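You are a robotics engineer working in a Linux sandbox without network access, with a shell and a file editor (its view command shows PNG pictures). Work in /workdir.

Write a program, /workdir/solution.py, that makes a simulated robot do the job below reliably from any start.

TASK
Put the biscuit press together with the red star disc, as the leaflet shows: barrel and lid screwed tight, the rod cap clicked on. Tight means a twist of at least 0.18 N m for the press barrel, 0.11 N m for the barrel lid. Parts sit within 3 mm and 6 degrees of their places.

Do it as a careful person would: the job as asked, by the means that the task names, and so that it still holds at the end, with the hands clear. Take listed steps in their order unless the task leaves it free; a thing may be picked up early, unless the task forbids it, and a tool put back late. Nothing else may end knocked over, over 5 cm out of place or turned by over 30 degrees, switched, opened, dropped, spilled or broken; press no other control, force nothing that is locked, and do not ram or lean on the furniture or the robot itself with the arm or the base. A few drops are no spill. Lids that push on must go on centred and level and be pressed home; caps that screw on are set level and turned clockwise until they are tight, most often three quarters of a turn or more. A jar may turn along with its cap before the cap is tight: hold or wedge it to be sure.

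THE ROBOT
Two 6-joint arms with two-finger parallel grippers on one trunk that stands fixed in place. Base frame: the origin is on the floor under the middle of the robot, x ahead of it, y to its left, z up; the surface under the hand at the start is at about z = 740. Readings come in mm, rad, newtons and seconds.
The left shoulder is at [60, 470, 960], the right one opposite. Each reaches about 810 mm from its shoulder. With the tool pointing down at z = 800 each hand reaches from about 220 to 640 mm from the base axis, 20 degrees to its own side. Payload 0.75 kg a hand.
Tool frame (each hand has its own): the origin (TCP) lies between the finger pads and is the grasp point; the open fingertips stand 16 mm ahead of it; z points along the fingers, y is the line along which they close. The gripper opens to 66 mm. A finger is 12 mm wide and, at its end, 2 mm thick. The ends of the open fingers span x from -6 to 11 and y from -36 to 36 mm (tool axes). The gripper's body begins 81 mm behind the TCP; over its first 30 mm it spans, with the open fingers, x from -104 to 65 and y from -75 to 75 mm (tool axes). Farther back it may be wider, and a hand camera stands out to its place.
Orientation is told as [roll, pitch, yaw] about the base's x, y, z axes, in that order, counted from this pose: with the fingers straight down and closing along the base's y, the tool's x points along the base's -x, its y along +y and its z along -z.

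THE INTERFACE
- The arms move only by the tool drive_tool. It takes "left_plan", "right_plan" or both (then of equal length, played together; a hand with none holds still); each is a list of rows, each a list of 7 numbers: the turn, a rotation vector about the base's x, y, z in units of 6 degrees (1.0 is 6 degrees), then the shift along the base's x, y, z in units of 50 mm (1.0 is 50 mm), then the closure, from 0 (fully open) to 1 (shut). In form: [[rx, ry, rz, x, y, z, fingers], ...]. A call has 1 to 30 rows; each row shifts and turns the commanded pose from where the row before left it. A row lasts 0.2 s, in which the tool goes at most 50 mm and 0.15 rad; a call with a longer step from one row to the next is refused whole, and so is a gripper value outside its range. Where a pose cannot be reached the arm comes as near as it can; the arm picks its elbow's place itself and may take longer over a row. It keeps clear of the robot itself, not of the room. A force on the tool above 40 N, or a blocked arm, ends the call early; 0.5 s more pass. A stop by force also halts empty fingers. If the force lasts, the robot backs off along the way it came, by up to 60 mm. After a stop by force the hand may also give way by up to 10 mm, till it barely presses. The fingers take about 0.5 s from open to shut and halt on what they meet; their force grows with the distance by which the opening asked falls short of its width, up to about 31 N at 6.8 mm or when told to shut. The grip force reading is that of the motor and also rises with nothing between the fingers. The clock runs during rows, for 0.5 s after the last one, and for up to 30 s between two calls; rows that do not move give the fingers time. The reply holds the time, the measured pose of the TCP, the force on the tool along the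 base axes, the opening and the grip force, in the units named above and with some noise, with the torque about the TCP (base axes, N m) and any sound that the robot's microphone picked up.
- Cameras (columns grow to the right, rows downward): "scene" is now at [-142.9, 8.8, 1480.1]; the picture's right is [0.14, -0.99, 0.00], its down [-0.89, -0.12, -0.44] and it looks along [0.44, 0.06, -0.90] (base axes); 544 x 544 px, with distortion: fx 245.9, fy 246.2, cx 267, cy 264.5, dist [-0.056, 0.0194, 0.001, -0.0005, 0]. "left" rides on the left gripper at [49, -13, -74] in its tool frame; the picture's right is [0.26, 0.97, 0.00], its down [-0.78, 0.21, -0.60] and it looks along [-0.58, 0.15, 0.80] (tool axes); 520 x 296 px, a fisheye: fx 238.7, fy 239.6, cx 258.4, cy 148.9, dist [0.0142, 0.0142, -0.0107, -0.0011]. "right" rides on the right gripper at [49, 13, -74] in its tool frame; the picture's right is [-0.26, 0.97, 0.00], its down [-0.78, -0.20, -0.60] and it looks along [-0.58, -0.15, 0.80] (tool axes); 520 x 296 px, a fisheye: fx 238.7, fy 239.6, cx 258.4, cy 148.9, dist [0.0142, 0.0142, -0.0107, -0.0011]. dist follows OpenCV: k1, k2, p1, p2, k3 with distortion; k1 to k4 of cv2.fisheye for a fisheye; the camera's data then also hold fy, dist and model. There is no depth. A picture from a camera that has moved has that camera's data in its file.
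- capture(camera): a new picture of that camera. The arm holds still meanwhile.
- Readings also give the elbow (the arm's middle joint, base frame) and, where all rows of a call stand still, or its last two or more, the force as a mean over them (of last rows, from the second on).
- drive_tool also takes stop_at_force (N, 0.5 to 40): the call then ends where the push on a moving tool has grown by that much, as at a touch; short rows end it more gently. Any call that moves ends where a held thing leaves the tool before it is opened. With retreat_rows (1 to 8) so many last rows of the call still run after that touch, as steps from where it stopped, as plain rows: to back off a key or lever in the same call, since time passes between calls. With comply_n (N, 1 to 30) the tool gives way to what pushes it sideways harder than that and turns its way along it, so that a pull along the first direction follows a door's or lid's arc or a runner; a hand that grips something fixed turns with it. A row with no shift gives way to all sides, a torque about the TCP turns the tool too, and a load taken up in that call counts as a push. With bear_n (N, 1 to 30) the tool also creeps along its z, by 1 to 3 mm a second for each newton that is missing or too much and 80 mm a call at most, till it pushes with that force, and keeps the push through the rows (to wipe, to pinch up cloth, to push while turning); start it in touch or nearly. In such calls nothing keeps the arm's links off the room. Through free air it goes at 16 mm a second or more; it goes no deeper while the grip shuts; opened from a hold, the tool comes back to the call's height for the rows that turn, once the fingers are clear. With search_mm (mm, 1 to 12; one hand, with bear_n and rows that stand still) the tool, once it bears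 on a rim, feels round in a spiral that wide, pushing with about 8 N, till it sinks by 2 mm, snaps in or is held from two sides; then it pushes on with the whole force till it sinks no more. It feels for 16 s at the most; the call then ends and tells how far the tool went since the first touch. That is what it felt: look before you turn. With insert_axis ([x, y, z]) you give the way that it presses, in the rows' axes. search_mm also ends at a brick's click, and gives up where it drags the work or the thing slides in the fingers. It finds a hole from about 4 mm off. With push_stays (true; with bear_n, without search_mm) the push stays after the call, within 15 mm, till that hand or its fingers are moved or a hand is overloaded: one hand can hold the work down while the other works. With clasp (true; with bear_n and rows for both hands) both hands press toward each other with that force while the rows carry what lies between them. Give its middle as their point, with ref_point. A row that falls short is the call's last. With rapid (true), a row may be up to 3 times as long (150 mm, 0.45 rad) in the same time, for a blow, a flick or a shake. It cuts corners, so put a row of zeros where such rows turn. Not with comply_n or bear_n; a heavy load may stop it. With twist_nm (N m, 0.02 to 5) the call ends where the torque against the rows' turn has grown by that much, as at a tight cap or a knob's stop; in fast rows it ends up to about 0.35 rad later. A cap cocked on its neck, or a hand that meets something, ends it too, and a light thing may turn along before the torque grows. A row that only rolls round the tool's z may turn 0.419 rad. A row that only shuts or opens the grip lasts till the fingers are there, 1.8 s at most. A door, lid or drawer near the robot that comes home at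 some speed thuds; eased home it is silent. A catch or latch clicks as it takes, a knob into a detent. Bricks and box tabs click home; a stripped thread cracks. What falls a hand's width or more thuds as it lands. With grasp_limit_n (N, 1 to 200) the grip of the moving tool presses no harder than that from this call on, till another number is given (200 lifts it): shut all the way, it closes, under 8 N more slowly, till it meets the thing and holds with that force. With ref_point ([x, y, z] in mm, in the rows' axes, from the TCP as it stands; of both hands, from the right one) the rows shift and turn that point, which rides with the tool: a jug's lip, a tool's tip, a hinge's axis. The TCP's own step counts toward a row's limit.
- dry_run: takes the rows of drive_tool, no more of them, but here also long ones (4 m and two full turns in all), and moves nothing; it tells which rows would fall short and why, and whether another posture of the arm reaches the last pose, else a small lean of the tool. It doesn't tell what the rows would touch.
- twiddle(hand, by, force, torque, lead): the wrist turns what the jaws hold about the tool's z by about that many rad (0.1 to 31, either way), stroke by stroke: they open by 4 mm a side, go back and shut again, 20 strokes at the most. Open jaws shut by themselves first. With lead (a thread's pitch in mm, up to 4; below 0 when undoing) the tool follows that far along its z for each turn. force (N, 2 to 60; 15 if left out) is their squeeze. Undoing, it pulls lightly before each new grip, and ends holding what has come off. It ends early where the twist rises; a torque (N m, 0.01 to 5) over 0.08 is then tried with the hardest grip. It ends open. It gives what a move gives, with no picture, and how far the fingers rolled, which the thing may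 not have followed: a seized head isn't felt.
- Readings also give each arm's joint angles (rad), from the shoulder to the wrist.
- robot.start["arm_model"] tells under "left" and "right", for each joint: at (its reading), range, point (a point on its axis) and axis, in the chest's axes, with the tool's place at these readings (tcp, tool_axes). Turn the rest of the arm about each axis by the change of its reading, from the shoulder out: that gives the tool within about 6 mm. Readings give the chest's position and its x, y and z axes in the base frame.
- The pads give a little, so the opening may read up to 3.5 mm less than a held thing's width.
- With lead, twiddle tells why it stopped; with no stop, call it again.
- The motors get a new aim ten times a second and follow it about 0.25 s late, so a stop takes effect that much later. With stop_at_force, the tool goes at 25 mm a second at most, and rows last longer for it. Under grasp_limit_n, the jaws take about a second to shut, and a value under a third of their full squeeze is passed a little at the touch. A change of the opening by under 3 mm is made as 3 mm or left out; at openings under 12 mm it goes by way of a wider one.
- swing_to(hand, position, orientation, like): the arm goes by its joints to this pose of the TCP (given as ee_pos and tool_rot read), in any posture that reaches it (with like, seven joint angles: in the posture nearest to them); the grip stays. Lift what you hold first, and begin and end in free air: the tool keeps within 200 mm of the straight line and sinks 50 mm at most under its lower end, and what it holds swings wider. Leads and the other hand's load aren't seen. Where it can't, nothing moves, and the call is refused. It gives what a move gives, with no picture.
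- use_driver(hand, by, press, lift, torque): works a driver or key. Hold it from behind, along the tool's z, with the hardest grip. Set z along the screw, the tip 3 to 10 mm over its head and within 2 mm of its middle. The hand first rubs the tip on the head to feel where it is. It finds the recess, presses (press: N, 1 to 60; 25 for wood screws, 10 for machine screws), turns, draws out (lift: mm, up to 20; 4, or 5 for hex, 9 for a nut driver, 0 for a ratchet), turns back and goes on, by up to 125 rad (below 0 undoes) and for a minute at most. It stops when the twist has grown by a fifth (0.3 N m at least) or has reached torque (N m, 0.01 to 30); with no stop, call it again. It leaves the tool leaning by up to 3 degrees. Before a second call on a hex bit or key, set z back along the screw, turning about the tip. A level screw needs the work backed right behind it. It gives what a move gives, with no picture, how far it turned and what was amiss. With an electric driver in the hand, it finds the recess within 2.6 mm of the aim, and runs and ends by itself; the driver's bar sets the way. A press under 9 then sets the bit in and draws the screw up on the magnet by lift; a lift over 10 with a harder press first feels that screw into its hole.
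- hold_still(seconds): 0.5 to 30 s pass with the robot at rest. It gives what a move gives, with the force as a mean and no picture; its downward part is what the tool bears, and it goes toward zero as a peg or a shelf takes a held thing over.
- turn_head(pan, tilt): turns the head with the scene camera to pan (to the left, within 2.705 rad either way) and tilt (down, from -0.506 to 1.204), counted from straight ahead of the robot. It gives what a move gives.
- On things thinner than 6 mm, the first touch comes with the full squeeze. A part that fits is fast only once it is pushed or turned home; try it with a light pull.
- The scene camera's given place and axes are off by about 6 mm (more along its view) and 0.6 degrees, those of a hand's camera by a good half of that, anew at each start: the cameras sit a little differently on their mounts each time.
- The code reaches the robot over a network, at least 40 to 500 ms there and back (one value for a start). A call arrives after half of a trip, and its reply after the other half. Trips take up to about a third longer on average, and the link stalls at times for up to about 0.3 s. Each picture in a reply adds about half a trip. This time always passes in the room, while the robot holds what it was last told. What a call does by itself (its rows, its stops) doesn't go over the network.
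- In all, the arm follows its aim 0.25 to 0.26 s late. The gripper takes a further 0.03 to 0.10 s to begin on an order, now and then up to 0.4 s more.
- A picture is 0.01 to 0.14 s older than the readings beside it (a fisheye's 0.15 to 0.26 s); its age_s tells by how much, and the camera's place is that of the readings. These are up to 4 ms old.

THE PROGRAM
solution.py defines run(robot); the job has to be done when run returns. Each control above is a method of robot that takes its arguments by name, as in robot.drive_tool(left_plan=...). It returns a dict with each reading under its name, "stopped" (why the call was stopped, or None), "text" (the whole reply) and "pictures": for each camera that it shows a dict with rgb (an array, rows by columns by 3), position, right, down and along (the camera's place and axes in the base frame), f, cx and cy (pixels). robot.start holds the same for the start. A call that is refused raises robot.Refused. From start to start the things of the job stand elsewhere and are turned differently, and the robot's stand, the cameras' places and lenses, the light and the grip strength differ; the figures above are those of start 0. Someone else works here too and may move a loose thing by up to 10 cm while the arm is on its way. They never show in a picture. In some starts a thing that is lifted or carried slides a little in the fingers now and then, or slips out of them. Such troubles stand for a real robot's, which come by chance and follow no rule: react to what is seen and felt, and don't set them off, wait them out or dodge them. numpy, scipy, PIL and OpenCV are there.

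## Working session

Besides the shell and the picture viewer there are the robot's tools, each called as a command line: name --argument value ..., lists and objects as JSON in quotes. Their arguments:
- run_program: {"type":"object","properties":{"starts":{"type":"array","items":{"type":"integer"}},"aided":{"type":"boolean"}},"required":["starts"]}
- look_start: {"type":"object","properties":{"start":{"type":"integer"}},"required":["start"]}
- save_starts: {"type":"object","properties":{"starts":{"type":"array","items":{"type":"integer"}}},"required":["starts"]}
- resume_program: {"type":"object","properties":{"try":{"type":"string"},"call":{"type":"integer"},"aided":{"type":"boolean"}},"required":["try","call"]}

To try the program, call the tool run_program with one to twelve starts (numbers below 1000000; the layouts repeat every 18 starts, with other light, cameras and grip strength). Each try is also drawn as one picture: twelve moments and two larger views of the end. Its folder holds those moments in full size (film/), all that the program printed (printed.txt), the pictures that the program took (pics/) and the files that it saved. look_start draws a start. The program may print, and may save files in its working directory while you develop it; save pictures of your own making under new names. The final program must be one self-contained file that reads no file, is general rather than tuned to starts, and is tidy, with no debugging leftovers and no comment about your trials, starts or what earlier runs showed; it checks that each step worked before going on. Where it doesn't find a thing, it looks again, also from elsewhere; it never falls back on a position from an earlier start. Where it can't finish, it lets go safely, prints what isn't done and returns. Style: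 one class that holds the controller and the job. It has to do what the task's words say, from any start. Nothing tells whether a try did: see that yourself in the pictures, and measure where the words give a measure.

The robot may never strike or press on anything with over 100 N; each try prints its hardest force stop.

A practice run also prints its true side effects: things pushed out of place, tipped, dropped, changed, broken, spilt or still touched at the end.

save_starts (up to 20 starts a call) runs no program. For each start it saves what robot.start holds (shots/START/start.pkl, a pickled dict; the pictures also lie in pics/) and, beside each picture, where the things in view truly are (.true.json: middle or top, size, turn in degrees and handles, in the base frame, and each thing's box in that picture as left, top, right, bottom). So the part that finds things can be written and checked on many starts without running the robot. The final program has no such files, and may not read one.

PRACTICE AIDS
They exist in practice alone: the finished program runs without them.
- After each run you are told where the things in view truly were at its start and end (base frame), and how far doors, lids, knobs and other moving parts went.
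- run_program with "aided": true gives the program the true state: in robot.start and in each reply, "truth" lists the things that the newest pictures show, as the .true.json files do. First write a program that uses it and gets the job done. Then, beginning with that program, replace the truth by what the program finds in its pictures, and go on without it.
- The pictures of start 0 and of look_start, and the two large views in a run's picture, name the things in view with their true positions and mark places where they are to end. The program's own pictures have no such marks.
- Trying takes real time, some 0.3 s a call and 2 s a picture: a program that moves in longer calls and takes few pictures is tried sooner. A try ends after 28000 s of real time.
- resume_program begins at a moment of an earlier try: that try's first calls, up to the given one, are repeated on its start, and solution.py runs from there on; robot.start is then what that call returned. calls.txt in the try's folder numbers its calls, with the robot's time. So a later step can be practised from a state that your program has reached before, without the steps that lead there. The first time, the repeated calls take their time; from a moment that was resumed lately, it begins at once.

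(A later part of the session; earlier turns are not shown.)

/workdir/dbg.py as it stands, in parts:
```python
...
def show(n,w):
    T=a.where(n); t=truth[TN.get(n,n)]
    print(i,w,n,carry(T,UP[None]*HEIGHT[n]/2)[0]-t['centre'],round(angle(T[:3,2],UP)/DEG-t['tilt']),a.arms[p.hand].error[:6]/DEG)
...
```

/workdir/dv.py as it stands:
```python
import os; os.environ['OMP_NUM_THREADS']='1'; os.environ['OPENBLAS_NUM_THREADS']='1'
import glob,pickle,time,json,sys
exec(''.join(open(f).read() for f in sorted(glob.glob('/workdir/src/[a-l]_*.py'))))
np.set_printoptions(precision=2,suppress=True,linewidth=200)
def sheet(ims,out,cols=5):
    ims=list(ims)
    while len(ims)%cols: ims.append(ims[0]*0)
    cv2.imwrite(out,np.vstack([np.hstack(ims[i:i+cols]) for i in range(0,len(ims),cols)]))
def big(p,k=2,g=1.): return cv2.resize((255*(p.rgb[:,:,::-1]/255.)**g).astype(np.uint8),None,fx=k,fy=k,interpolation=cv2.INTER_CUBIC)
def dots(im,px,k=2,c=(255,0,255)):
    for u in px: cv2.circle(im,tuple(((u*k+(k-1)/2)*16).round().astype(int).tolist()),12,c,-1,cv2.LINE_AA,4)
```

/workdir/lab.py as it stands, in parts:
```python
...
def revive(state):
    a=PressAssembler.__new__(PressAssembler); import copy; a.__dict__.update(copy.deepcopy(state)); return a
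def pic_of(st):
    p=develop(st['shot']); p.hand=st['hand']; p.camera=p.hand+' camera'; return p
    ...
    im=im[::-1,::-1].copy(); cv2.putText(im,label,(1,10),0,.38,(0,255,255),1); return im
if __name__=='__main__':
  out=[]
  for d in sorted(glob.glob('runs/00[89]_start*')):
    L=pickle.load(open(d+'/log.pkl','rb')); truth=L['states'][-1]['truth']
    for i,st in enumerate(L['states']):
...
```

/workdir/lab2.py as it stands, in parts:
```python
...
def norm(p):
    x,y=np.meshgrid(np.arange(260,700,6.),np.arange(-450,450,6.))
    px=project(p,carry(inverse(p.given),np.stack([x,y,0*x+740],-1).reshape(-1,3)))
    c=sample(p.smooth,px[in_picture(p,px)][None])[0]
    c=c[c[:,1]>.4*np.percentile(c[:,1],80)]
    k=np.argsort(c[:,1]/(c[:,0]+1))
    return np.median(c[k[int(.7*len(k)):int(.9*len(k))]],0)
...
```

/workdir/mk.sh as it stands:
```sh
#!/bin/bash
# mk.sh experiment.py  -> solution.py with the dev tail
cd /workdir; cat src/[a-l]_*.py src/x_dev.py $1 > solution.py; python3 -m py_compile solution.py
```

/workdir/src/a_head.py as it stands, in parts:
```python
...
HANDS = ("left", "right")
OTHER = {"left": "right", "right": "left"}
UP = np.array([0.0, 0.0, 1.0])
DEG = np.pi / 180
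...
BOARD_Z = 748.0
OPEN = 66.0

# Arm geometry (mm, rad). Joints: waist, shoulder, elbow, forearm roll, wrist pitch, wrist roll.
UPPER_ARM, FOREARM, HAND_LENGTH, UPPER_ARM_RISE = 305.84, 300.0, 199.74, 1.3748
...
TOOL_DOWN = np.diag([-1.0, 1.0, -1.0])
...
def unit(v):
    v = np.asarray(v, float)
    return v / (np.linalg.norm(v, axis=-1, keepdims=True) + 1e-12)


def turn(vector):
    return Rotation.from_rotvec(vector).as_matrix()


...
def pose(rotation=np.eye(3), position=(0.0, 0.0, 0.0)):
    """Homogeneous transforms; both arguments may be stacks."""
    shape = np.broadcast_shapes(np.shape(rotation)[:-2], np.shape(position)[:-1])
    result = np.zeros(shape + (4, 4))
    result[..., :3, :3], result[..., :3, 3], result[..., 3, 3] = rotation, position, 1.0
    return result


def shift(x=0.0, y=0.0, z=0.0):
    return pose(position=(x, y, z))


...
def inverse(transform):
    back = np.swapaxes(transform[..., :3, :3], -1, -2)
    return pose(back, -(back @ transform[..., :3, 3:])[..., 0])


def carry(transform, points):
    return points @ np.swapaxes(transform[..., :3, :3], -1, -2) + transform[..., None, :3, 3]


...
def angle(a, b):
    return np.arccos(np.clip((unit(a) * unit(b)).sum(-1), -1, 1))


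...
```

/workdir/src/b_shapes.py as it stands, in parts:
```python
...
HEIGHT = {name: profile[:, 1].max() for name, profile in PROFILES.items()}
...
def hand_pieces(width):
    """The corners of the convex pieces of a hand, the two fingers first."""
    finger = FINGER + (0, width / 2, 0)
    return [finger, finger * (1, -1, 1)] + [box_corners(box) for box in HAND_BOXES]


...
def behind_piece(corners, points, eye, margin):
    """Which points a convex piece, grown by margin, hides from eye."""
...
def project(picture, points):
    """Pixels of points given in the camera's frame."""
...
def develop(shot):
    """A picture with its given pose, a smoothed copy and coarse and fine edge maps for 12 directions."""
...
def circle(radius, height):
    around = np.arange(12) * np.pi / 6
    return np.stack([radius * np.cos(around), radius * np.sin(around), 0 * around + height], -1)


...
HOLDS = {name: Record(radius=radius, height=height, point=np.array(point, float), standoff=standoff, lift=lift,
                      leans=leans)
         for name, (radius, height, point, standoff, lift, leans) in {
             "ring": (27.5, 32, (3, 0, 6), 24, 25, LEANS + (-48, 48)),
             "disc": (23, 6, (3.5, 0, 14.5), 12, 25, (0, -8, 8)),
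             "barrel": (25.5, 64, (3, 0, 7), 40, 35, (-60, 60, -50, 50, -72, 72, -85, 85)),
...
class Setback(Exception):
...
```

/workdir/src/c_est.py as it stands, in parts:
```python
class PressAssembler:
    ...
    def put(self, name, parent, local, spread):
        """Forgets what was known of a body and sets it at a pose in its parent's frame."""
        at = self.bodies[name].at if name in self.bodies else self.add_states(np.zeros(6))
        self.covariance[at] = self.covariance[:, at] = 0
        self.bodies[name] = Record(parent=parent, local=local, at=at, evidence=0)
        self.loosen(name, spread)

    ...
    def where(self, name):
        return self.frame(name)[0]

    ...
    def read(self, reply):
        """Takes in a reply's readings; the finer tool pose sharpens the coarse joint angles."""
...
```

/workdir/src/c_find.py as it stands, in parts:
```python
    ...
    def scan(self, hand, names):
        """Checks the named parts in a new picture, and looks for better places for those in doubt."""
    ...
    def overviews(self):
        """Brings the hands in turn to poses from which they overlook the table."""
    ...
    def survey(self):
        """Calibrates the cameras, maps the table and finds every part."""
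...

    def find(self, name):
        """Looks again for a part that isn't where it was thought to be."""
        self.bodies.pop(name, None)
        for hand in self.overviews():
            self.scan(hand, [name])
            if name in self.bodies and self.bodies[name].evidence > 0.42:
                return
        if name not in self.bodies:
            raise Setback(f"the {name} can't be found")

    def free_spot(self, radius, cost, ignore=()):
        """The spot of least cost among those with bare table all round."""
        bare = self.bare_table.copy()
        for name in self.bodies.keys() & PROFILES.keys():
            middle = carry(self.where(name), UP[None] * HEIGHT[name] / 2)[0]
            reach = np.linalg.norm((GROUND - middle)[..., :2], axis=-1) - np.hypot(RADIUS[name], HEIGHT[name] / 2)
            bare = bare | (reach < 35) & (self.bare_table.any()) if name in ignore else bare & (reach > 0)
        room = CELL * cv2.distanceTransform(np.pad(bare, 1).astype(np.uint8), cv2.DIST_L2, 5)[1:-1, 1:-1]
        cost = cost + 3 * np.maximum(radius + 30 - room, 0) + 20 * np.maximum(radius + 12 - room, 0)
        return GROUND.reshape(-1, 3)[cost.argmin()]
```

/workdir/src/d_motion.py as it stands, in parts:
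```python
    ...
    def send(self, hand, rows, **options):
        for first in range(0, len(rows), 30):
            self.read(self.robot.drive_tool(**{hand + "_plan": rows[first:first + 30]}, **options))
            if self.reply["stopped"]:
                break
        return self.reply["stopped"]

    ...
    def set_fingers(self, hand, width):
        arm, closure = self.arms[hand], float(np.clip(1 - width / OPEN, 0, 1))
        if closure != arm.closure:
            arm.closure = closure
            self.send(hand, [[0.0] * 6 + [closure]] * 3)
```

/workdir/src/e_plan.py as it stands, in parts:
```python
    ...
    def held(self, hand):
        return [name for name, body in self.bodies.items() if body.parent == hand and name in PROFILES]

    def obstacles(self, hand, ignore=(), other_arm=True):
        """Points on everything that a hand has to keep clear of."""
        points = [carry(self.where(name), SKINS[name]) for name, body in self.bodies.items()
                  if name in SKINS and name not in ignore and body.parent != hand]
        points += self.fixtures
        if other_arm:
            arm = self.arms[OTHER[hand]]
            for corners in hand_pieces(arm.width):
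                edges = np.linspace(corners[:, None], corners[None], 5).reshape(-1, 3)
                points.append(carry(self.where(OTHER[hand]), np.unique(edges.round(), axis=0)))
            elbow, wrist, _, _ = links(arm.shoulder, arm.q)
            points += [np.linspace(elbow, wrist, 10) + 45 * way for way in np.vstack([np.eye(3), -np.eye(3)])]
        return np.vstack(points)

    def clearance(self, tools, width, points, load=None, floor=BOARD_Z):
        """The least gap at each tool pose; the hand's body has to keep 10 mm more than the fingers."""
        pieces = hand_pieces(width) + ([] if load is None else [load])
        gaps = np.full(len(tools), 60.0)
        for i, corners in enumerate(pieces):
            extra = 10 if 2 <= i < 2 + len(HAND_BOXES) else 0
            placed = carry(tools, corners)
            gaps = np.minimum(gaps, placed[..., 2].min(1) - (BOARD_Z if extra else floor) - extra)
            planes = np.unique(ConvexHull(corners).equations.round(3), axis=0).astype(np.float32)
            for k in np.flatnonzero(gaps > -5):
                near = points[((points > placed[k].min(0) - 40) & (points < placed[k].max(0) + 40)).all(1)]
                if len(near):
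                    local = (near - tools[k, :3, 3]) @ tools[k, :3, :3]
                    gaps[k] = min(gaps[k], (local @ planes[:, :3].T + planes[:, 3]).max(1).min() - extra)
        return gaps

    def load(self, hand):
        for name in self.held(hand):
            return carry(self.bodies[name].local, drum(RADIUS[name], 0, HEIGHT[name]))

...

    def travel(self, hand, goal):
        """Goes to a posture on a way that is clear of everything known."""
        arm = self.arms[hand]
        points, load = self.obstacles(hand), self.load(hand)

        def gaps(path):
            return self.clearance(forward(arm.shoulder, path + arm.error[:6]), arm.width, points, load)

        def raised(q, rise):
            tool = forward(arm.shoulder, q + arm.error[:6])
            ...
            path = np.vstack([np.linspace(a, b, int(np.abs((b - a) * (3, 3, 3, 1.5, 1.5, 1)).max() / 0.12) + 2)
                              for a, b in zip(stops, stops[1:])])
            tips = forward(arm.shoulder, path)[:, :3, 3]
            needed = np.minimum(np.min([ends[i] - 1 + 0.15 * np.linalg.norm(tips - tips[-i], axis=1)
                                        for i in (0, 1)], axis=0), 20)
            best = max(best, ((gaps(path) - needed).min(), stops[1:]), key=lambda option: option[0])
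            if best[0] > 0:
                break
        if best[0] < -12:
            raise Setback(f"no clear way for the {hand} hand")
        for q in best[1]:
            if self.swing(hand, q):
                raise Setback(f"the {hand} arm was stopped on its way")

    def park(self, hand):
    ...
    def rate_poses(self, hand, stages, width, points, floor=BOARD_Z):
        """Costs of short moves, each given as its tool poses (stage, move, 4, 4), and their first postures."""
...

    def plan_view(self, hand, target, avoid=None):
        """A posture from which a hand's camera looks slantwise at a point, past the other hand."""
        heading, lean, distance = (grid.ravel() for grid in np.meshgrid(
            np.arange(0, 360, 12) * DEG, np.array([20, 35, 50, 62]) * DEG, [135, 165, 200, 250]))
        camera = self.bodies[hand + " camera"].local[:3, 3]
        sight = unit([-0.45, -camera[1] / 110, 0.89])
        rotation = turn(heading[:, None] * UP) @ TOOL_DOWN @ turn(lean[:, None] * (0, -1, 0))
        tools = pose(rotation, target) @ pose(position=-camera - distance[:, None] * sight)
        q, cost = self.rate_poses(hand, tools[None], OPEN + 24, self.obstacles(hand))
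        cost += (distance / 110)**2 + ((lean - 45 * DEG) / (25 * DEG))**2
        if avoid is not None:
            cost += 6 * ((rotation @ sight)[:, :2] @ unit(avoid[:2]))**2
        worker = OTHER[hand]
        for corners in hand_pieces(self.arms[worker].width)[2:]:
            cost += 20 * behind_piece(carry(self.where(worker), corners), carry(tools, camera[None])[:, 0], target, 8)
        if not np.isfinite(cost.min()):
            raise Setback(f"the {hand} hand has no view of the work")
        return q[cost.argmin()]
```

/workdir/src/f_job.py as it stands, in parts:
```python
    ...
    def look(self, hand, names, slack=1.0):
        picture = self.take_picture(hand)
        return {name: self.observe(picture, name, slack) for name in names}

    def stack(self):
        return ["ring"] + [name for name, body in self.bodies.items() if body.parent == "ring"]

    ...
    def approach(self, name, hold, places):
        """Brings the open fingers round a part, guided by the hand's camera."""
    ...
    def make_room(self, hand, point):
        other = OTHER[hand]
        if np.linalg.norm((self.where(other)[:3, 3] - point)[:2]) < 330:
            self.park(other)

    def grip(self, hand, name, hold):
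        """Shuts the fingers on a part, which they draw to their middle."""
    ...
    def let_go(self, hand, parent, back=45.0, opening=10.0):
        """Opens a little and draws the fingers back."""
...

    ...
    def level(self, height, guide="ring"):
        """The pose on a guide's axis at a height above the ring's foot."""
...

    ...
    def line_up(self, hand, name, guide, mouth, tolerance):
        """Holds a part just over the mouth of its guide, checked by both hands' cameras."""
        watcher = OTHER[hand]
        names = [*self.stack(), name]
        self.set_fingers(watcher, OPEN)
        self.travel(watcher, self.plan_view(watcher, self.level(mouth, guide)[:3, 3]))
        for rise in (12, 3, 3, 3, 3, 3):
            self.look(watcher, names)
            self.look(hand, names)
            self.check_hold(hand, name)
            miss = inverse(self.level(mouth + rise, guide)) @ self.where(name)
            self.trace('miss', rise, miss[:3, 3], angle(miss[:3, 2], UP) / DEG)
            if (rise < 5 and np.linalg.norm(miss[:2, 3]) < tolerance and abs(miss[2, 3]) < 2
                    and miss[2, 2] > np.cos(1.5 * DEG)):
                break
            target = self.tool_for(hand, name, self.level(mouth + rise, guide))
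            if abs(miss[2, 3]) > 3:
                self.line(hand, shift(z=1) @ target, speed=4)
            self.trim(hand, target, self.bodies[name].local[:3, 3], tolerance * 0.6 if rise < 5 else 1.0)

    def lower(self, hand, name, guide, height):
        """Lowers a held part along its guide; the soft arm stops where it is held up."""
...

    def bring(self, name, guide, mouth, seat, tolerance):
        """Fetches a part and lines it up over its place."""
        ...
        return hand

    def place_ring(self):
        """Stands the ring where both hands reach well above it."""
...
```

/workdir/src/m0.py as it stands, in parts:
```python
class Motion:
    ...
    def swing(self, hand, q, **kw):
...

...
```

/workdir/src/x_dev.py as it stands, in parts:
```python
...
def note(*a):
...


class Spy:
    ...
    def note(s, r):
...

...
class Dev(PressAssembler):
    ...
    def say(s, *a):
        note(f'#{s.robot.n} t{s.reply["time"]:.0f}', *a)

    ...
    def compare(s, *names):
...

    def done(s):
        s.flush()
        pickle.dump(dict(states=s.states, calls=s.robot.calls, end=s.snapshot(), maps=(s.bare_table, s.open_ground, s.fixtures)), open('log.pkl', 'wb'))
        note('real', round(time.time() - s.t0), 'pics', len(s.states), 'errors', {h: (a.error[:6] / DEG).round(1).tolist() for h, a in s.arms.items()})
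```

```bash
cd /workdir; cut -c1-260 runs/010_start37/log.txt; tail -22 runs/010_start39/log.txt | cut -c1-200
```

```text
#5 t10 detected disc 0.43 [389.1 284.4 753.3] tilt 1
#5 t10 detected blue disc 0.50 [390.6 353.8 752.2] tilt 0
#5 t10 detected yellow disc 0.32 [382.2 221.7 750.3] tilt 3
#5 t10 detected barrel 0.55 [593.4 288.2 767. ] tilt 83
#5 t10 detected piston 0.54 [489.2 174.1 753.5] tilt 18
#6 t22 l disc 0.55/76 d0.0,0.0 s0 | blue disc 0.65/72 d0.0,0.0 s0 | yellow disc 0.51/73 d0.0,0.0 s0 | barrel 0.60/208 d0.0,0.0 s0 | piston 0.53/128 d0.0,0.0 s0
#7 t22 detected racked rod 0.71 [ 515.1 -229.8  748.1] tilt 0
#7 t22 detected grip 0.49 [ 386.9 -174.4  751. ] tilt 8
#7 t22 detected cap 0.60 [ 458.9 -244.5  747.6] tilt 2
#8 t29 r racked rod 0.62/157 d0.0,0.0 s0 | grip 0.45/132 d0.0,0.0 s0 | cap 0.63/55 d0.0,0.0 s0
#9 t29 detected ring 0.51 [439.6  87.7 740.6] tilt 0
#10 t36 l ring 0.47/295 d0.0,0.0 s0
#14 t45 detected lid 0.74 [552.2  93.1 744.9] tilt 3
#14 t45     disc est [387.4 296.3 759.8] tilt 0.8 rel [-52.3 208.   16. ] true ([390.0, 290.0, 760.0], 0, -90.0)
#14 t45     blue disc est [386.7 362.8 758.2] tilt 0.2 rel [-53.  274.6  14.7] true ([390.0, 355.0, 760.0], 0, -90.0)
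#14 t45     yellow disc est [391.5 231.7 750.5] tilt 6.0 rel [-47.9 143.6   6.4] true ([390.0, 225.0, 760.0], 0, -90.0)
#14 t45     barrel est [562.8 342.3 771.7] tilt 81.5 rel [153.3 214.8  22.6] true ([564.0, 334.0, 772.0], 79, -50.0)
#14 t45     piston est [491.1 180.8 765.7] tilt 20.3 rel [51.5 99.1  6.8] true ([492.0, 175.0, 764.0], 21, 115.0)
#14 t45     grip est [ 382.3 -171.9  762.6] tilt 7.3 rel [ -56.1 -260.5    9.3] true ([381.0, -171.0, 760.0], 0, -9.0)
#14 t45     cap est [ 455.2 -242.4  755.3] tilt 2.2 rel [  15.2 -330.3    5.1] true ([452.0, -242.0, 756.0], 0, -6.0)
#14 t45     ring est [439.8  88.2 761. ] tilt 0.5 rel [0. 0. 0.] true ([440.0, 84.0, 760.0], 0, -27.0)
#14 t45     lid est [551.8  93.  754.9] tilt 2.5 rel [112.3   4.8   2.9] true ([556.0, 88.0, 750.0], 0, 164.0)
#14 t45     rod est [ 511.1 -227.6  827.3] tilt 0.2 rel [  71.5 -315.8    5.1] true ([509.0, -228.0, 827.0], 0, -91.0)
#14 t45 site [296.   0. 740.]
#14 t45 plan ring left cost 0.1 lean 0 w 66.0 [-0.8  0.8  1.1 -0.   1.2 -1. ]
#15 t51 l lid 0.67/93 d0.0,0.0 s0
#17 t54 l ring 0.53/722 d3.8,1.1 s5
#18 t54 l ring 0.49/862 d0.6,0.8 s2
#20 t58 l ring 0.49/978 d0.4,0.5 s1
#25 t69 grip ring at [ 0.  -0.1 -0.3] axis [  0.1   0.1 -57.3]
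#26 t71    width 54.6 31.4
#28 t74 l ring 0.49/974 d0.6,0.6 s1
#39 t101 l ring 0.53/683 d0.7,0.8 s0
#39 t101     ring est [296.9  -3.7 760. ] tilt 0.0 rel [0. 0. 0.] true ([296.0, -7.0, 760.0], 0, -87.0)
#39 t101 plan disc left cost 0.2 lean 0 w 66.0 [-0.5  0.3  2.  -0.   0.8  0.3]
#43 t112 l disc 0.50/175 d3.0,7.7 s27
#44 t112 l disc 0.51/236 d1.6,4.3 s16
#47 t117 l disc 0.52/252 d1.1,3.7 s19
#50 t123 grip disc at [ 0.1 -0.1  1.8] axis [ -0.7   0.5 -57.3]
#51 t125    width 43.2 31.1
#53 t128 l disc 0.60/206 d0.7,1.8 s2
#60 t156 r ring! 0.00/370 d1.9,0.5 s0 | disc 0.30/53 d27.1,5.7 s29
#61 t156 l ring 0.43/447 d5.6,0.7 s6 | disc 0.57/207 d0.8,3.2 s6
#61 t156 miss 12 [-1.1 -1.3  2.5] 0.234735248068963
#66 t165 r ring! 0.02/372 d9.4,4.4 s0 | disc! 0.22/66 d2.9,3.9 s0
#67 t165 l ring 0.44/448 d0.9,0.4 s2 | disc 0.59/209 d0.2,0.8 s2
#67 t165 miss 3 [-0.6 -0.2 10.9] 0.6457067707828157
#74 t180 r ring! 0.00/349 d1.3,1.0 s0 | disc? 0.19/56 d4.3,5.5 s0
#75 t180 l ring 0.43/444 d0.3,0.3 s1 | disc 0.52/209 d0.2,0.6 s1
#75 t180 miss 3 [ 0.1 -0.1  0.9] 0.3578276852209606
#76 t184 lowered disc 35 [-0.6 -0.2 33.1] [0.6, -1.8, 6.2]
#79 t189 l ring 0.66/533 d0.6,0.3 s1 | disc 0.64/108 d1.6,1.1 s1
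#80 t189 r ring! 0.07/422 d6.7,2.1 s0
#80 t189     ring est [304.4   1.1 760.1] tilt 0.1 rel [0. 0. 0.] true ([296.0, -7.0, 760.0], 0, -87.0)
#80 t189     disc est [304.6   1.  760.8] tilt 0.6 rel [ 0.2  0.2 16.6] true ([296.0, -6.0, 764.0], 0, -121.0)
#80 t189 plan barrel left cost 0.4 lean 60 w 66.0 [-0.1  0.5  1.6 -0.5  0.9  1.1]
#85 t206 l barrel 0.57/516 d5.7,3.5 s14
#86 t206 l barrel! 0.08/626 d3.1,2.3 s0
#106 t265 detected barrel 0.33 [737.2 367.4 766.1] tilt 93
#107 t272 l barrel 0.44/182 d0.0,0.0 s0
#126 t324 plan barrel left cost inf lean -60 w 66.0 [-0.2  2.1  0.2 -3.1  1.6 -2.4]
Traceback (most recent call last):
  File "solution.py", line 1450, in run
    h = a.bring('barrel', 'ring', 40, 26, 0.8)
  File "solution.py", line 1330, in bring
    hand = self.take(name, places)
  File "solution.py", line 1241, in take
    hand = self.approach(name, hold, places)
  File "solution.py", line 1189, in approach
    raise Setback(f"the {name} can't be taken as it lies")
<run_path>.Setback: the barrel can't be taken as it lies

real 441 pics 42 errors {'left': [0.8, 0.6, -1.1, 2.1, 2.1, -1.1], 'right': [0.3, 1.4, -0.8, -0.4, -1.3, 0.5]}
#38 t82     ring est [282.6   4.2 760. ] tilt 0.1 rel [0. 0. 0.] true ([270.0, 3.0, 760.0], 0, 18.0)
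#38 t82 plan disc left cost 0.3 lean 0 w 66.0 [-0.7  0.2  2.2 -0.   0.8 -0.1]
#42 t95 l disc 0.53/153 d3.6,6.3 s9
#43 t95 l disc 0.61/221 d4.0,6.7 s35
#46 t99 l disc 0.52/233 d1.5,2.4 s11
#47 t101 grip disc at [-0.   0.3  1.6] axis [ -0.2   1.3 -57.3]
#48 t102    width 43.1 31.0
#50 t104 l disc 0.59/189 d0.7,1.5 s2
Traceback (most recent call last):
  File "solution.py", line 1445, in run
    h = a.bring('disc', 'ring', 40, 37, 0.8)
  File "solution.py", line 1332, in bring
    self.line_up(hand, name, guide, mouth, tolerance)
    ~~~~~~~~~~~~^^^^^^^^^^^^^^^^^^^^^^^^^^^^^^^^^^^^^
  File "solution.py", line 1306, in line_up
    self.travel(watcher, self.plan_view(watcher, self.level(mouth, guide)[:3, 3]))
    ~~~~~~~~~~~^^^^^^^^^^^^^^^^^^^^^^^^^^^^^^^^^^^^^^^^^^^^^^^^^^^^^^^^^^^^^^^^^^^
  File "solution.py", line 1096, in travel
    raise Setback(f"no clear way for the {hand} hand")
<run_path>.Setback: no clear way for the right hand

real 157 pics 15 errors {'left': [-0.8, 0.1, 0.1, 3.8, -1.4, 3.7], 'right': [-0.1, 0.6, -1.5, 0.7, -1.9, 0.2]}
```

```bash
cd /workdir; wc -l src/*.py; cat > show.py <<'EOF'
# show.py run_dir n1 n2 ... (call numbers; ranges a-b)  [env K scale, C cols]
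exec(open('lab.py').read().split("if __name__")[0])
d=glob.glob('runs/*'+sys.argv[1]+'*')[-1] if not os.path.isdir(sys.argv[1]) else sys.argv[1]
L=pickle.load(open(d+'/log.pkl','rb')); k=float(os.environ.get('K',1)); ims=[]
want=set()
for x in sys.argv[2:]:
    lo,hi=(x.split('-')*2)[:2] if '-' in x else (x,x); want|=set(range(int(lo),int(hi)+1))
for st in L['states']:
    if st['n'] not in want: continue
    p=pic_of(st); a=revive(st['state']); im=big(p,k,float(os.environ.get('G',1)))
    if not os.environ.get('RAW'):
      for n,r,f,_ in st['fits']:
        for u in f.pixels[::1 if k>1.4 else 2]: cv2.circle(im,tuple(((u*k+(k-1)/2)*16).round().astype(int).tolist()),8,(255,0,255) if r else (0,0,255),-1,cv2.LINE_AA,4)
    im=im[::-1,::-1].copy(); cv2.putText(im,f"{st['n']} {st['hand']}",(5,15),0,.5,(0,255,255),1); ims.append(im)
sheet(ims,'v/m.png',min(len(ims),int(os.environ.get('C',3))))
EOF
python3 show.py runs/010_start37 20 28 47 53 60 61 79 85 86
```

```text
  147 src/a_head.py
  296 src/b_shapes.py
  268 src/c_est.py
  186 src/c_find.py
  120 src/d_motion.py
  117 src/e_plan.py
  206 src/f_job.py
   75 src/m0.py
   95 src/x_dev.py
 1510 total
```

View /workdir/v/m.png

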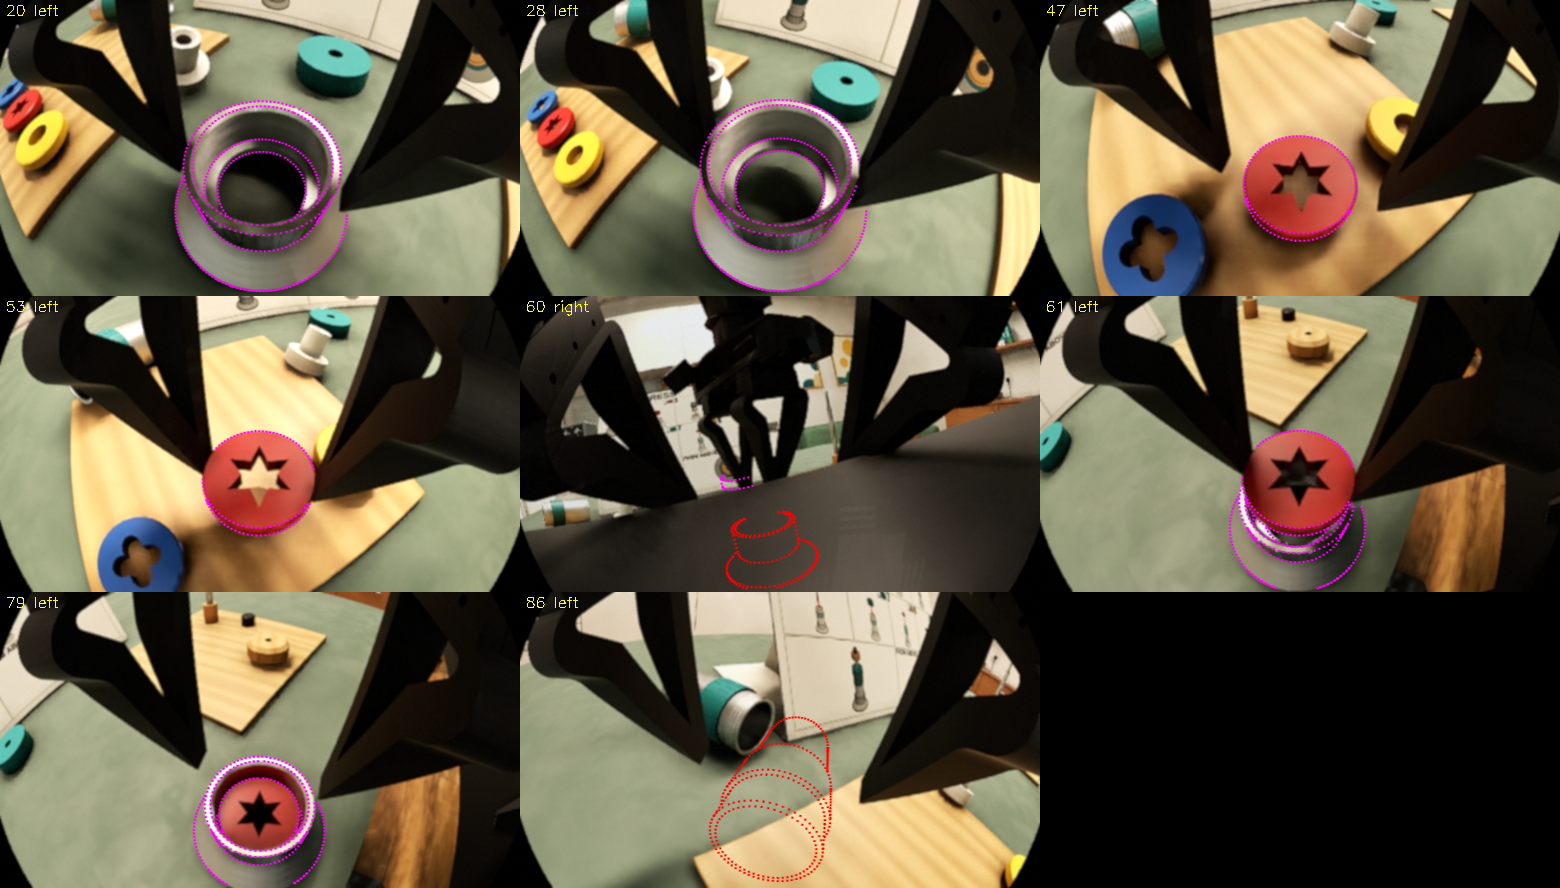

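```bash
cd /workdir; cat > dbg.py <<'EOF'
exec(open('lab.py').read().split("if __name__")[0])
L=pickle.load(open('runs/010_start37/log.pkl','rb'))
st=[s for s in L['states'] if s['n']==60][0]; p=pic_of(st); a=revive(st['state']); cam=a.where(p.camera); print(cam[:3,3])
im=big(p,2,.7)
sc=develop(pickle.load(open('runs/008_start19/scene.pkl','rb'))['pictures']['scene']); im2=big(sc,2,.6)
for z,c in ((800,(255,0,255)),(820,(0,255,0)),(840,(0,0,255))):
    x=-143+363*(1480-z)/740; P=np.linspace((x,-700,z),(x,700,z),140); print(x)
    dots(im,project(p,carry(inverse(cam),P)),2,c); dots(im2,project(sc,carry(inverse(sc.given),P)),2,c)
st=[s for s in L['states'] if s['n'] in (83,84)][0]; p=pic_of(st)
cv2.imwrite('v/m.png',np.vstack([im[::-1,::-1],im2[400:900,24:1064],big(p,2)[::-1,::-1]]))
for c in L['calls'][79:86]: print(c[0],c[1],c[3].get('left_ee_pos'),c[3].get('left_ft_force'),[t['centre'] for t in c[3].get('truth',[]) if 'press barrel' in t['name']])
EOF
python3 dbg.py
```

```text
[107.16  39.37 857.84]
190.56756756756755
180.75675675675677
170.94594594594594
80 capture None None [[564.0, 334.0, 772.0]]
81 drive_tool [294.0, -12.1, 825.9] [0.1, 0.2, -0.8] [[564.0, 334.0, 772.0]]
82 drive_tool [536.6, 374.5, 892.0] [0.7, -0.3, 0.2] [[564.0, 334.0, 772.0]]
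83 drive_tool [550.3, 371.8, 846.5] [-1.2, -0.4, -0.4] [[564.0, 334.0, 772.0]]
84 capture None None [[564.0, 334.0, 772.0]]
85 drive_tool [553.4, 361.5, 821.4] [-1.2, 0.3, -0.3] [[673.0, 334.0, 765.0]]
86 capture None None [[673.0, 334.0, 765.0]]
```

View /workdir/v/m.png

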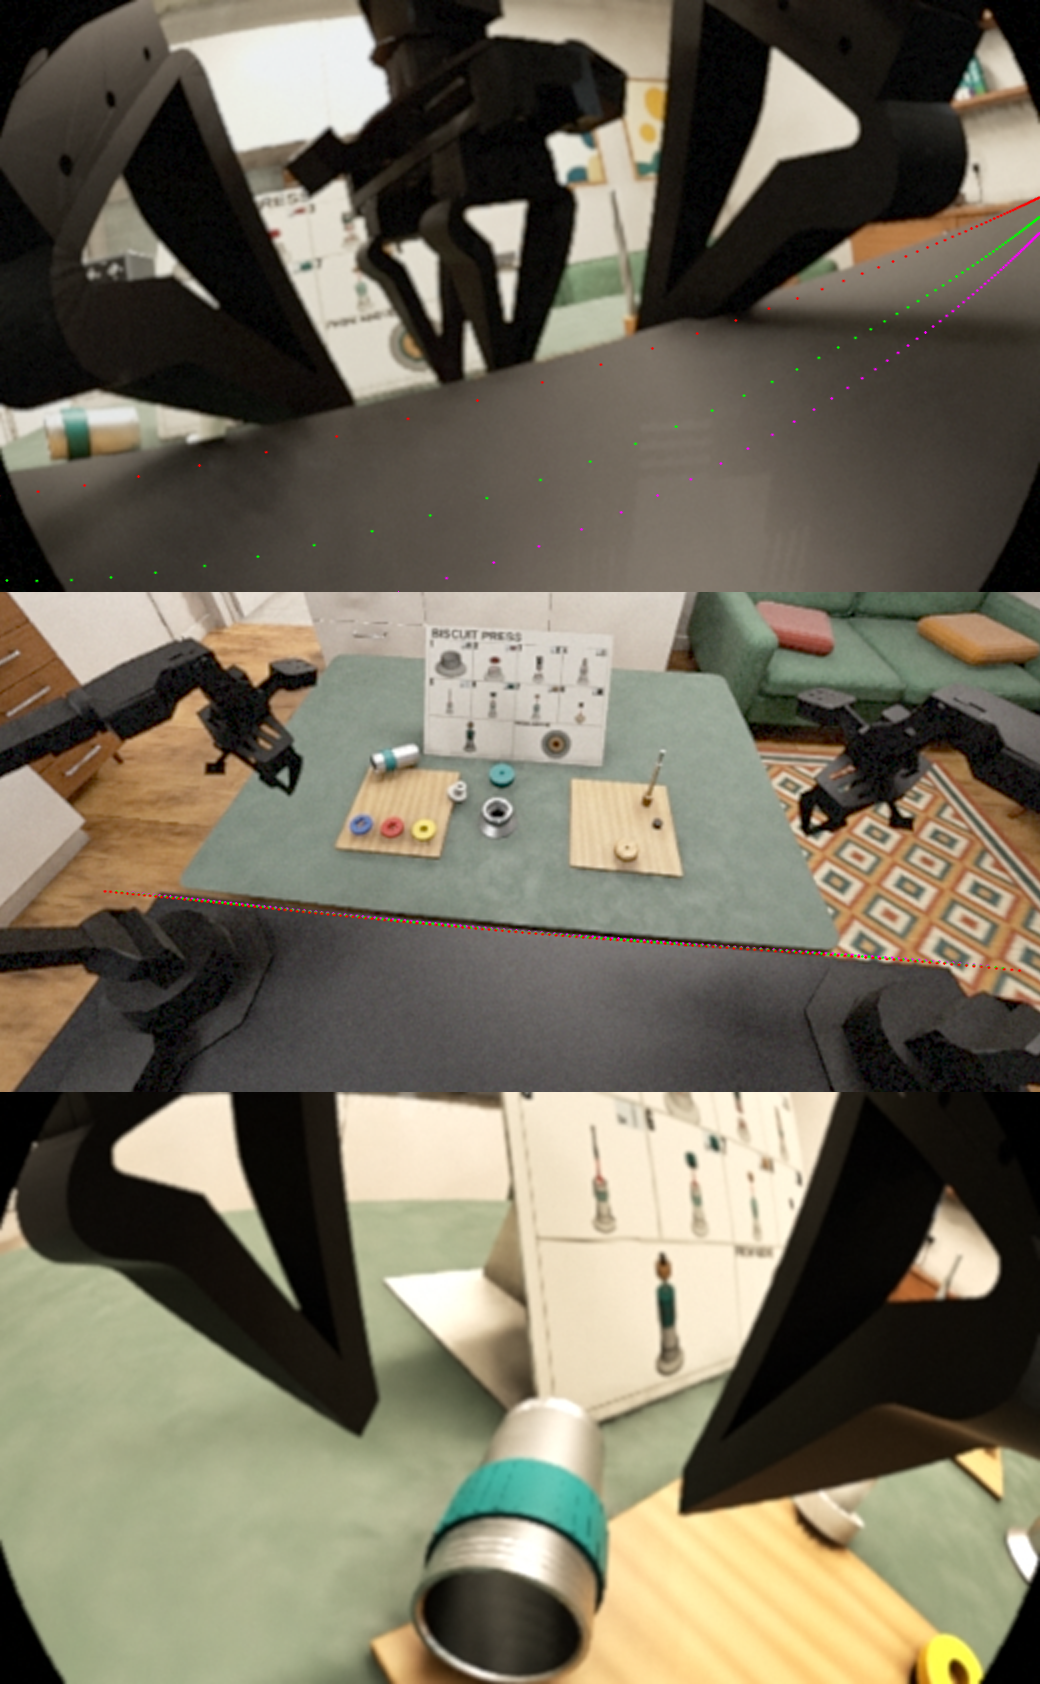

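```bash
cd /workdir; rm src/m0.py; python3 - <<'EOF'
s=open('src/a_head.py').read()
s=s.replace("OPEN = 66.0\n","OPEN = 66.0\nPLATE_X, PLATE_Z = 175.0, 846.0  # the front edge of the plate that carries the arms\n")
open('src/a_head.py','w').write(s)
s=open('src/e_plan.py').read()
s=s.replace('''        points += self.fixtures
''','''        points += self.fixtures + [np.linspace((PLATE_X, -600, PLATE_Z), (PLATE_X, 600, PLATE_Z), 120)]
''')
s=s.replace('''            planes = np.unique''','''            gaps = np.minimum(gaps, np.maximum(placed[..., 0] - PLATE_X, placed[..., 2] - PLATE_Z).min(1) - 10)
            planes = np.unique''')
old=s[s.index('    def plan_view'):]
s=s.replace(old,'''    def watch(self, hand, target, distances=(135, 165, 200, 250), leans=(20, 35, 50, 62), heading=None):
        """Brings a hand's camera to look slantwise at a point, past the other hand; False if it can't."""
        arm = self.arms[hand]
        way, lean, distance = (grid.ravel() for grid in np.meshgrid(
            np.arange(0, 360, 12) * DEG, np.array(leans) * DEG, distances))
        camera = self.bodies[hand + " camera"].local[:3, 3]
        sight = unit([-0.45, -camera[1] / 110, 0.89])
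        rotation = turn(way[:, None] * UP) @ TOOL_DOWN @ turn(lean[:, None] * (0, -1, 0))
        tools = pose(rotation, target) @ pose(position=-camera - distance[:, None] * sight)
        eyes = carry(tools, camera[None])[:, 0]
        q, cost = self.rate_poses(hand, tools[None], OPEN + 24, self.obstacles(hand))
        cost += (distance / 110)**2 + ((lean - np.mean(leans) * DEG) / (25 * DEG))**2
        cost += 20 * (eyes[:, 0] < PLATE_X + 10)
        cost += 2 * angle((eyes - target)[:, :2], (arm.shoulder - target)[:2] if heading is None else heading)**2
        for corners in hand_pieces(self.arms[OTHER[hand]].width)[2:]:
            cost += 20 * behind_piece(carry(self.where(OTHER[hand]), corners), eyes, target, 8)
        self.set_fingers(hand, OPEN)
        for _ in range(4):
            best = cost.argmin()
            route = self.route(hand, q[best]) if np.isfinite(cost[best]) else None
            if route is not None:
                self.follow(hand, route)
                return True
            cost[np.linalg.norm(eyes - eyes[best], axis=1) < 50] = np.inf
        return False
''')
s=s.replace('''    def travel(self, hand, goal):
        """Goes to a posture on a way that is clear of everything known."""''','''    def route(self, hand, goal):
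        """The postures on a way to a goal that is clear of everything known, or None."""''')
s=s.replace('''        if best[0] < -12:
            raise Setback(f"no clear way for the {hand} hand")
        for q in best[1]:
            if self.swing(hand, q):
                raise Setback(f"the {hand} arm was stopped on its way")
''','''        return best[1] if best[0] > -10 else None

    def follow(self, hand, route):
        if route is None:
            raise Setback(f"there is no clear way for the {hand} hand")
        for q in route:
            if self.swing(hand, q):
                raise Setback(f"the {hand} arm was stopped on its way")

    def travel(self, hand, goal):
        self.follow(hand, self.route(hand, goal))
''')
open('src/e_plan.py','w').write(s)
s=open('src/f_job.py').read()
s=s.replace('''        self.set_fingers(watcher, OPEN)
        self.travel(watcher, self.plan_view(watcher, self.level(mouth, guide)[:3, 3]))
''','''        self.watch(watcher, self.level(mouth, guide)[:3, 3])
''')
open('src/f_job.py','w').write(s)
s=open('src/c_find.py').read()
old=s[s.index('    def find('):s.index('    def free_spot')]
s=s.replace(old,'''    def views_of(self, point):
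        """Brings the hands in turn to look at the place round a point, and then at the whole table."""
        hand = min(HANDS, key=lambda side: np.linalg.norm(self.where(side)[:3, 3] - point))
        if not self.held(hand):
            self.make_room(hand, point)
            toward = unit((self.arms[hand].shoulder - point) * (1, 1, 0))
            for aside in (0, 50 * DEG, -50 * DEG):
                if self.watch(hand, point, (290, 330), (0, 12, 24), (turn(aside * UP) @ toward)[:2]):
                    yield hand
        yield from self.overviews()

    def find(self, name):
        """Looks again for a part that isn't where it was thought to be."""
        last = carry(self.where(name), UP[None] * HEIGHT[name] / 2)[0] if name in self.bodies else None
        self.bodies.pop(name, None)
        sightings = 0
        for hand in self.overviews() if last is None else self.views_of(np.r_[last[:2], BOARD_Z]):
            self.scan(hand, [name])
            sightings += name in self.bodies
            if sightings > 2 or sightings and self.bodies[name].evidence > 0.42:
                return
        if not sightings:
            raise Setback(f"the {name} can't be found")

''')
open('src/c_find.py','w').write(s)
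s=open('src/x_dev.py').read()
s=s.replace('''note(f'#{s.robot.n} t{s.reply["time"]:.0f}', *a)''','''note(f'#{s.robot.n} t{s.reply["time"]:.0f}', *[round(float(x), 2) if isinstance(x, float) else x for x in a])''')
s=s.replace("round(time.time() - s.t0), 'pics'","round(time.time() - s.t0), 'cpu', round(time.process_time()), 'pics'")
open('src/x_dev.py','w').write(s)
EOF
cat > e3.py <<'EOF'


def run(robot):
    a = Dev(robot)
    try:
        a.survey()
        a.place_ring()
        a.compare('ring')
        h = a.bring('disc', 'ring', 40, 37, 0.8)
        a.lower(h, 'disc', 'ring', 35)
        a.let_go(h, 'ring', 25, 6)
        a.put('disc', 'ring', shift(z=19), [.7, .7, 2, DEG, DEG, 1e-3])
        a.look(h, a.stack()); a.look(OTHER[h], a.stack()); a.compare('ring', 'disc')
        h = a.bring('barrel', 'ring', 40, 26, 0.8)
        a.lower(h, 'barrel', 'ring', 22)
        a.look(OTHER[h], a.stack() + ['barrel']); a.compare('ring', 'barrel')
        a.let_go(h, 'ring')
        a.look(h, a.stack()); a.look(OTHER[h], a.stack()); a.compare('ring', 'disc', 'barrel')
        hold = HOLDS['barrel top']
        h = a.approach('barrel', hold, [])
        a.grip(h, 'barrel', hold)
        a.say('q', a.arms[h].q, a.reply[h + '_ft_force'], a.reply[h + '_ft_torque'])
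        for i in range(8):
            q5 = a.arms[h].q[5]
            if q5 > 2.5: break
            a.send(h, [[0, 0, -1.2, 0, 0, 0, 1.0]] * 5, bear_n=15, twist_nm=0.4)
            a.say('turn', a.arms[h].q[5], a.reply[h + '_ee_pos'], a.reply[h + '_ft_force'], a.reply[h + '_ft_torque'][2], a.reply['stopped'], a.robot.truth['ring']['yaw'], a.robot.truth['barrel'])
            if a.reply['stopped']: break
    except Exception:
        note(traceback.format_exc())
    a.done()
EOF
./mk.sh e3.py
```

```text
(no output)
```

run_program --starts '[39,48,41]' --aided true

```text
start 39: the program ran to its end; ended at 398 s after 213 calls; force stops 0; side effects: press barrel is still touched; picture: runs/011_start39/film.png
truly, at the start (base frame, mm): biscuit press foot ring middle [360.0, -16.0, 760.0], turned -42.0 degrees; red star disc middle [289.0, 249.0, 760.0], turned -87.0 degrees; piston middle [397.0, 174.0, 767.0], turned 94.0 degrees; plunger rod middle [413.0, -266.0, 827.0], turned -87.0 degrees; wooden palm grip middle [467.0, -305.0, 760.0], turned -109.0 degrees; press barrel middle [483.0, 379.0, 765.0], turned -79.0 degrees; barrel lid middle [459.0, -153.0, 758.0], turned 4.0 degrees; rod cap middle [381.0, -150.0, 756.0], turned 159.0 degrees; yellow round disc middle [293.0, 184.0, 760.0], turned -87.0 degrees; parts board middle [355.0, -214.0, 759.0], turned -87.0 degrees; parts board middle [349.0, 253.0, 748.0], turned -87.0 degrees; leaflet middle [610.0, 20.0, 873.0], turned -90.0 degrees; blue flower disc middle [286.0, 314.0, 760.0], turned -87.0 degrees
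truly, at the end (base frame, mm): biscuit press foot ring middle [274.0, -2.0, 760.0], turned -4.0 degrees; piston middle [397.0, 174.0, 767.0], turned 94.0 degrees; wooden palm grip middle [467.0, -305.0, 760.0], turned -109.0 degrees; press barrel middle [274.0, -2.0, 825.0], turned -13.0 degrees; barrel lid middle [459.0, -153.0, 758.0], turned 4.0 degrees; rod cap middle [381.0, -150.0, 756.0], turned 159.0 degrees; yellow round disc middle [293.0, 184.0, 760.0], turned -87.0 degrees; parts board middle [355.0, -214.0, 759.0], turned -87.0 degrees; parts board middle [349.0, 253.0, 748.0], turned -87.0 degrees; blue flower disc middle [286.0, 314.0, 760.0], turned -87.0 degrees; leaflet middle [610.0, 20.0, 873.0], turned -90.0 degrees

start 48: the program ran to its end; ended at 375 s after 191 calls; force stops 0; side effects: press barrel is still touched; picture: runs/011_start48/film.png
truly, at the start (base frame, mm): biscuit press foot ring middle [319.0, 87.0, 760.0], turned 72.0 degrees; red star disc middle [299.0, 293.0, 760.0], turned -87.0 degrees; piston middle [462.0, 384.0, 767.0], turned 87.0 degrees; plunger rod middle [400.0, -210.0, 827.0], turned -89.0 degrees; wooden palm grip middle [359.0, -243.0, 760.0], turned 179.0 degrees; press barrel middle [386.0, 281.0, 773.0], turned 4.0 degrees; barrel lid middle [434.0, -80.0, 758.0], turned -62.0 degrees; rod cap middle [321.0, -154.0, 756.0], turned -174.0 degrees; yellow round disc middle [303.0, 228.0, 760.0], turned -87.0 degrees; parts board middle [359.0, 296.0, 748.0], turned -87.0 degrees; parts board middle [344.0, -156.0, 759.0], turned -89.0 degrees; blue flower disc middle [295.0, 358.0, 760.0], turned -87.0 degrees; leaflet middle [592.0, 44.0, 873.0], turned -90.0 degrees
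truly, at the end (base frame, mm): biscuit press foot ring middle [272.0, 22.0, 760.0], turned -139.0 degrees; red star disc middle [270.0, 24.0, 770.0], turned 69.0 degrees; piston middle [462.0, 384.0, 767.0], turned 87.0 degrees; plunger rod middle [399.0, -217.0, 827.0], turned -84.0 degrees; wooden palm grip middle [360.0, -253.0, 760.0], turned -177.0 degrees; press barrel middle [291.0, -2.0, 816.0], turned -169.0 degrees; barrel lid middle [423.0, -85.0, 758.0], turned -58.0 degrees; rod cap middle [315.0, -167.0, 756.0], turned -169.0 degrees; parts board middle [338.0, -168.0, 759.0], turned -84.0 degrees; yellow round disc middle [303.0, 228.0, 760.0], turned -87.0 degrees; leaflet middle [592.0, 44.0, 873.0], turned -90.0 degrees; parts board middle [359.0, 296.0, 748.0], turned -87.0 degrees; blue flower disc middle [295.0, 358.0, 760.0], turned -87.0 degrees

start 41: the program ran to its end; ended at 294 s after 147 calls; force stops 0; side effects: none; picture: runs/011_start41/film.png
truly, at the start (base frame, mm): biscuit press foot ring middle [434.0, 28.0, 760.0], turned -135.0 degrees; red star disc middle [390.0, 240.0, 760.0], turned -90.0 degrees; piston middle [495.0, 195.0, 767.0], turned -90.0 degrees; plunger rod middle [505.0, -255.0, 827.0], turned -90.0 degrees; wooden palm grip middle [442.0, -240.0, 760.0], turned 10.0 degrees; press barrel middle [523.0, 311.0, 773.0], turned 73.0 degrees; barrel lid middle [534.0, -126.0, 758.0], turned 95.0 degrees; rod cap middle [370.0, -242.0, 756.0], turned -122.0 degrees; yellow round disc middle [390.0, 175.0, 760.0], turned -90.0 degrees; parts board middle [450.0, 240.0, 748.0], turned -90.0 degrees; blue flower disc middle [390.0, 305.0, 760.0], turned -90.0 degrees; parts board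 middle [450.0, -200.0, 759.0], turned -90.0 degrees; leaflet middle [699.0, -27.0, 873.0], turned -90.0 degrees
truly, at the end (base frame, mm):
```

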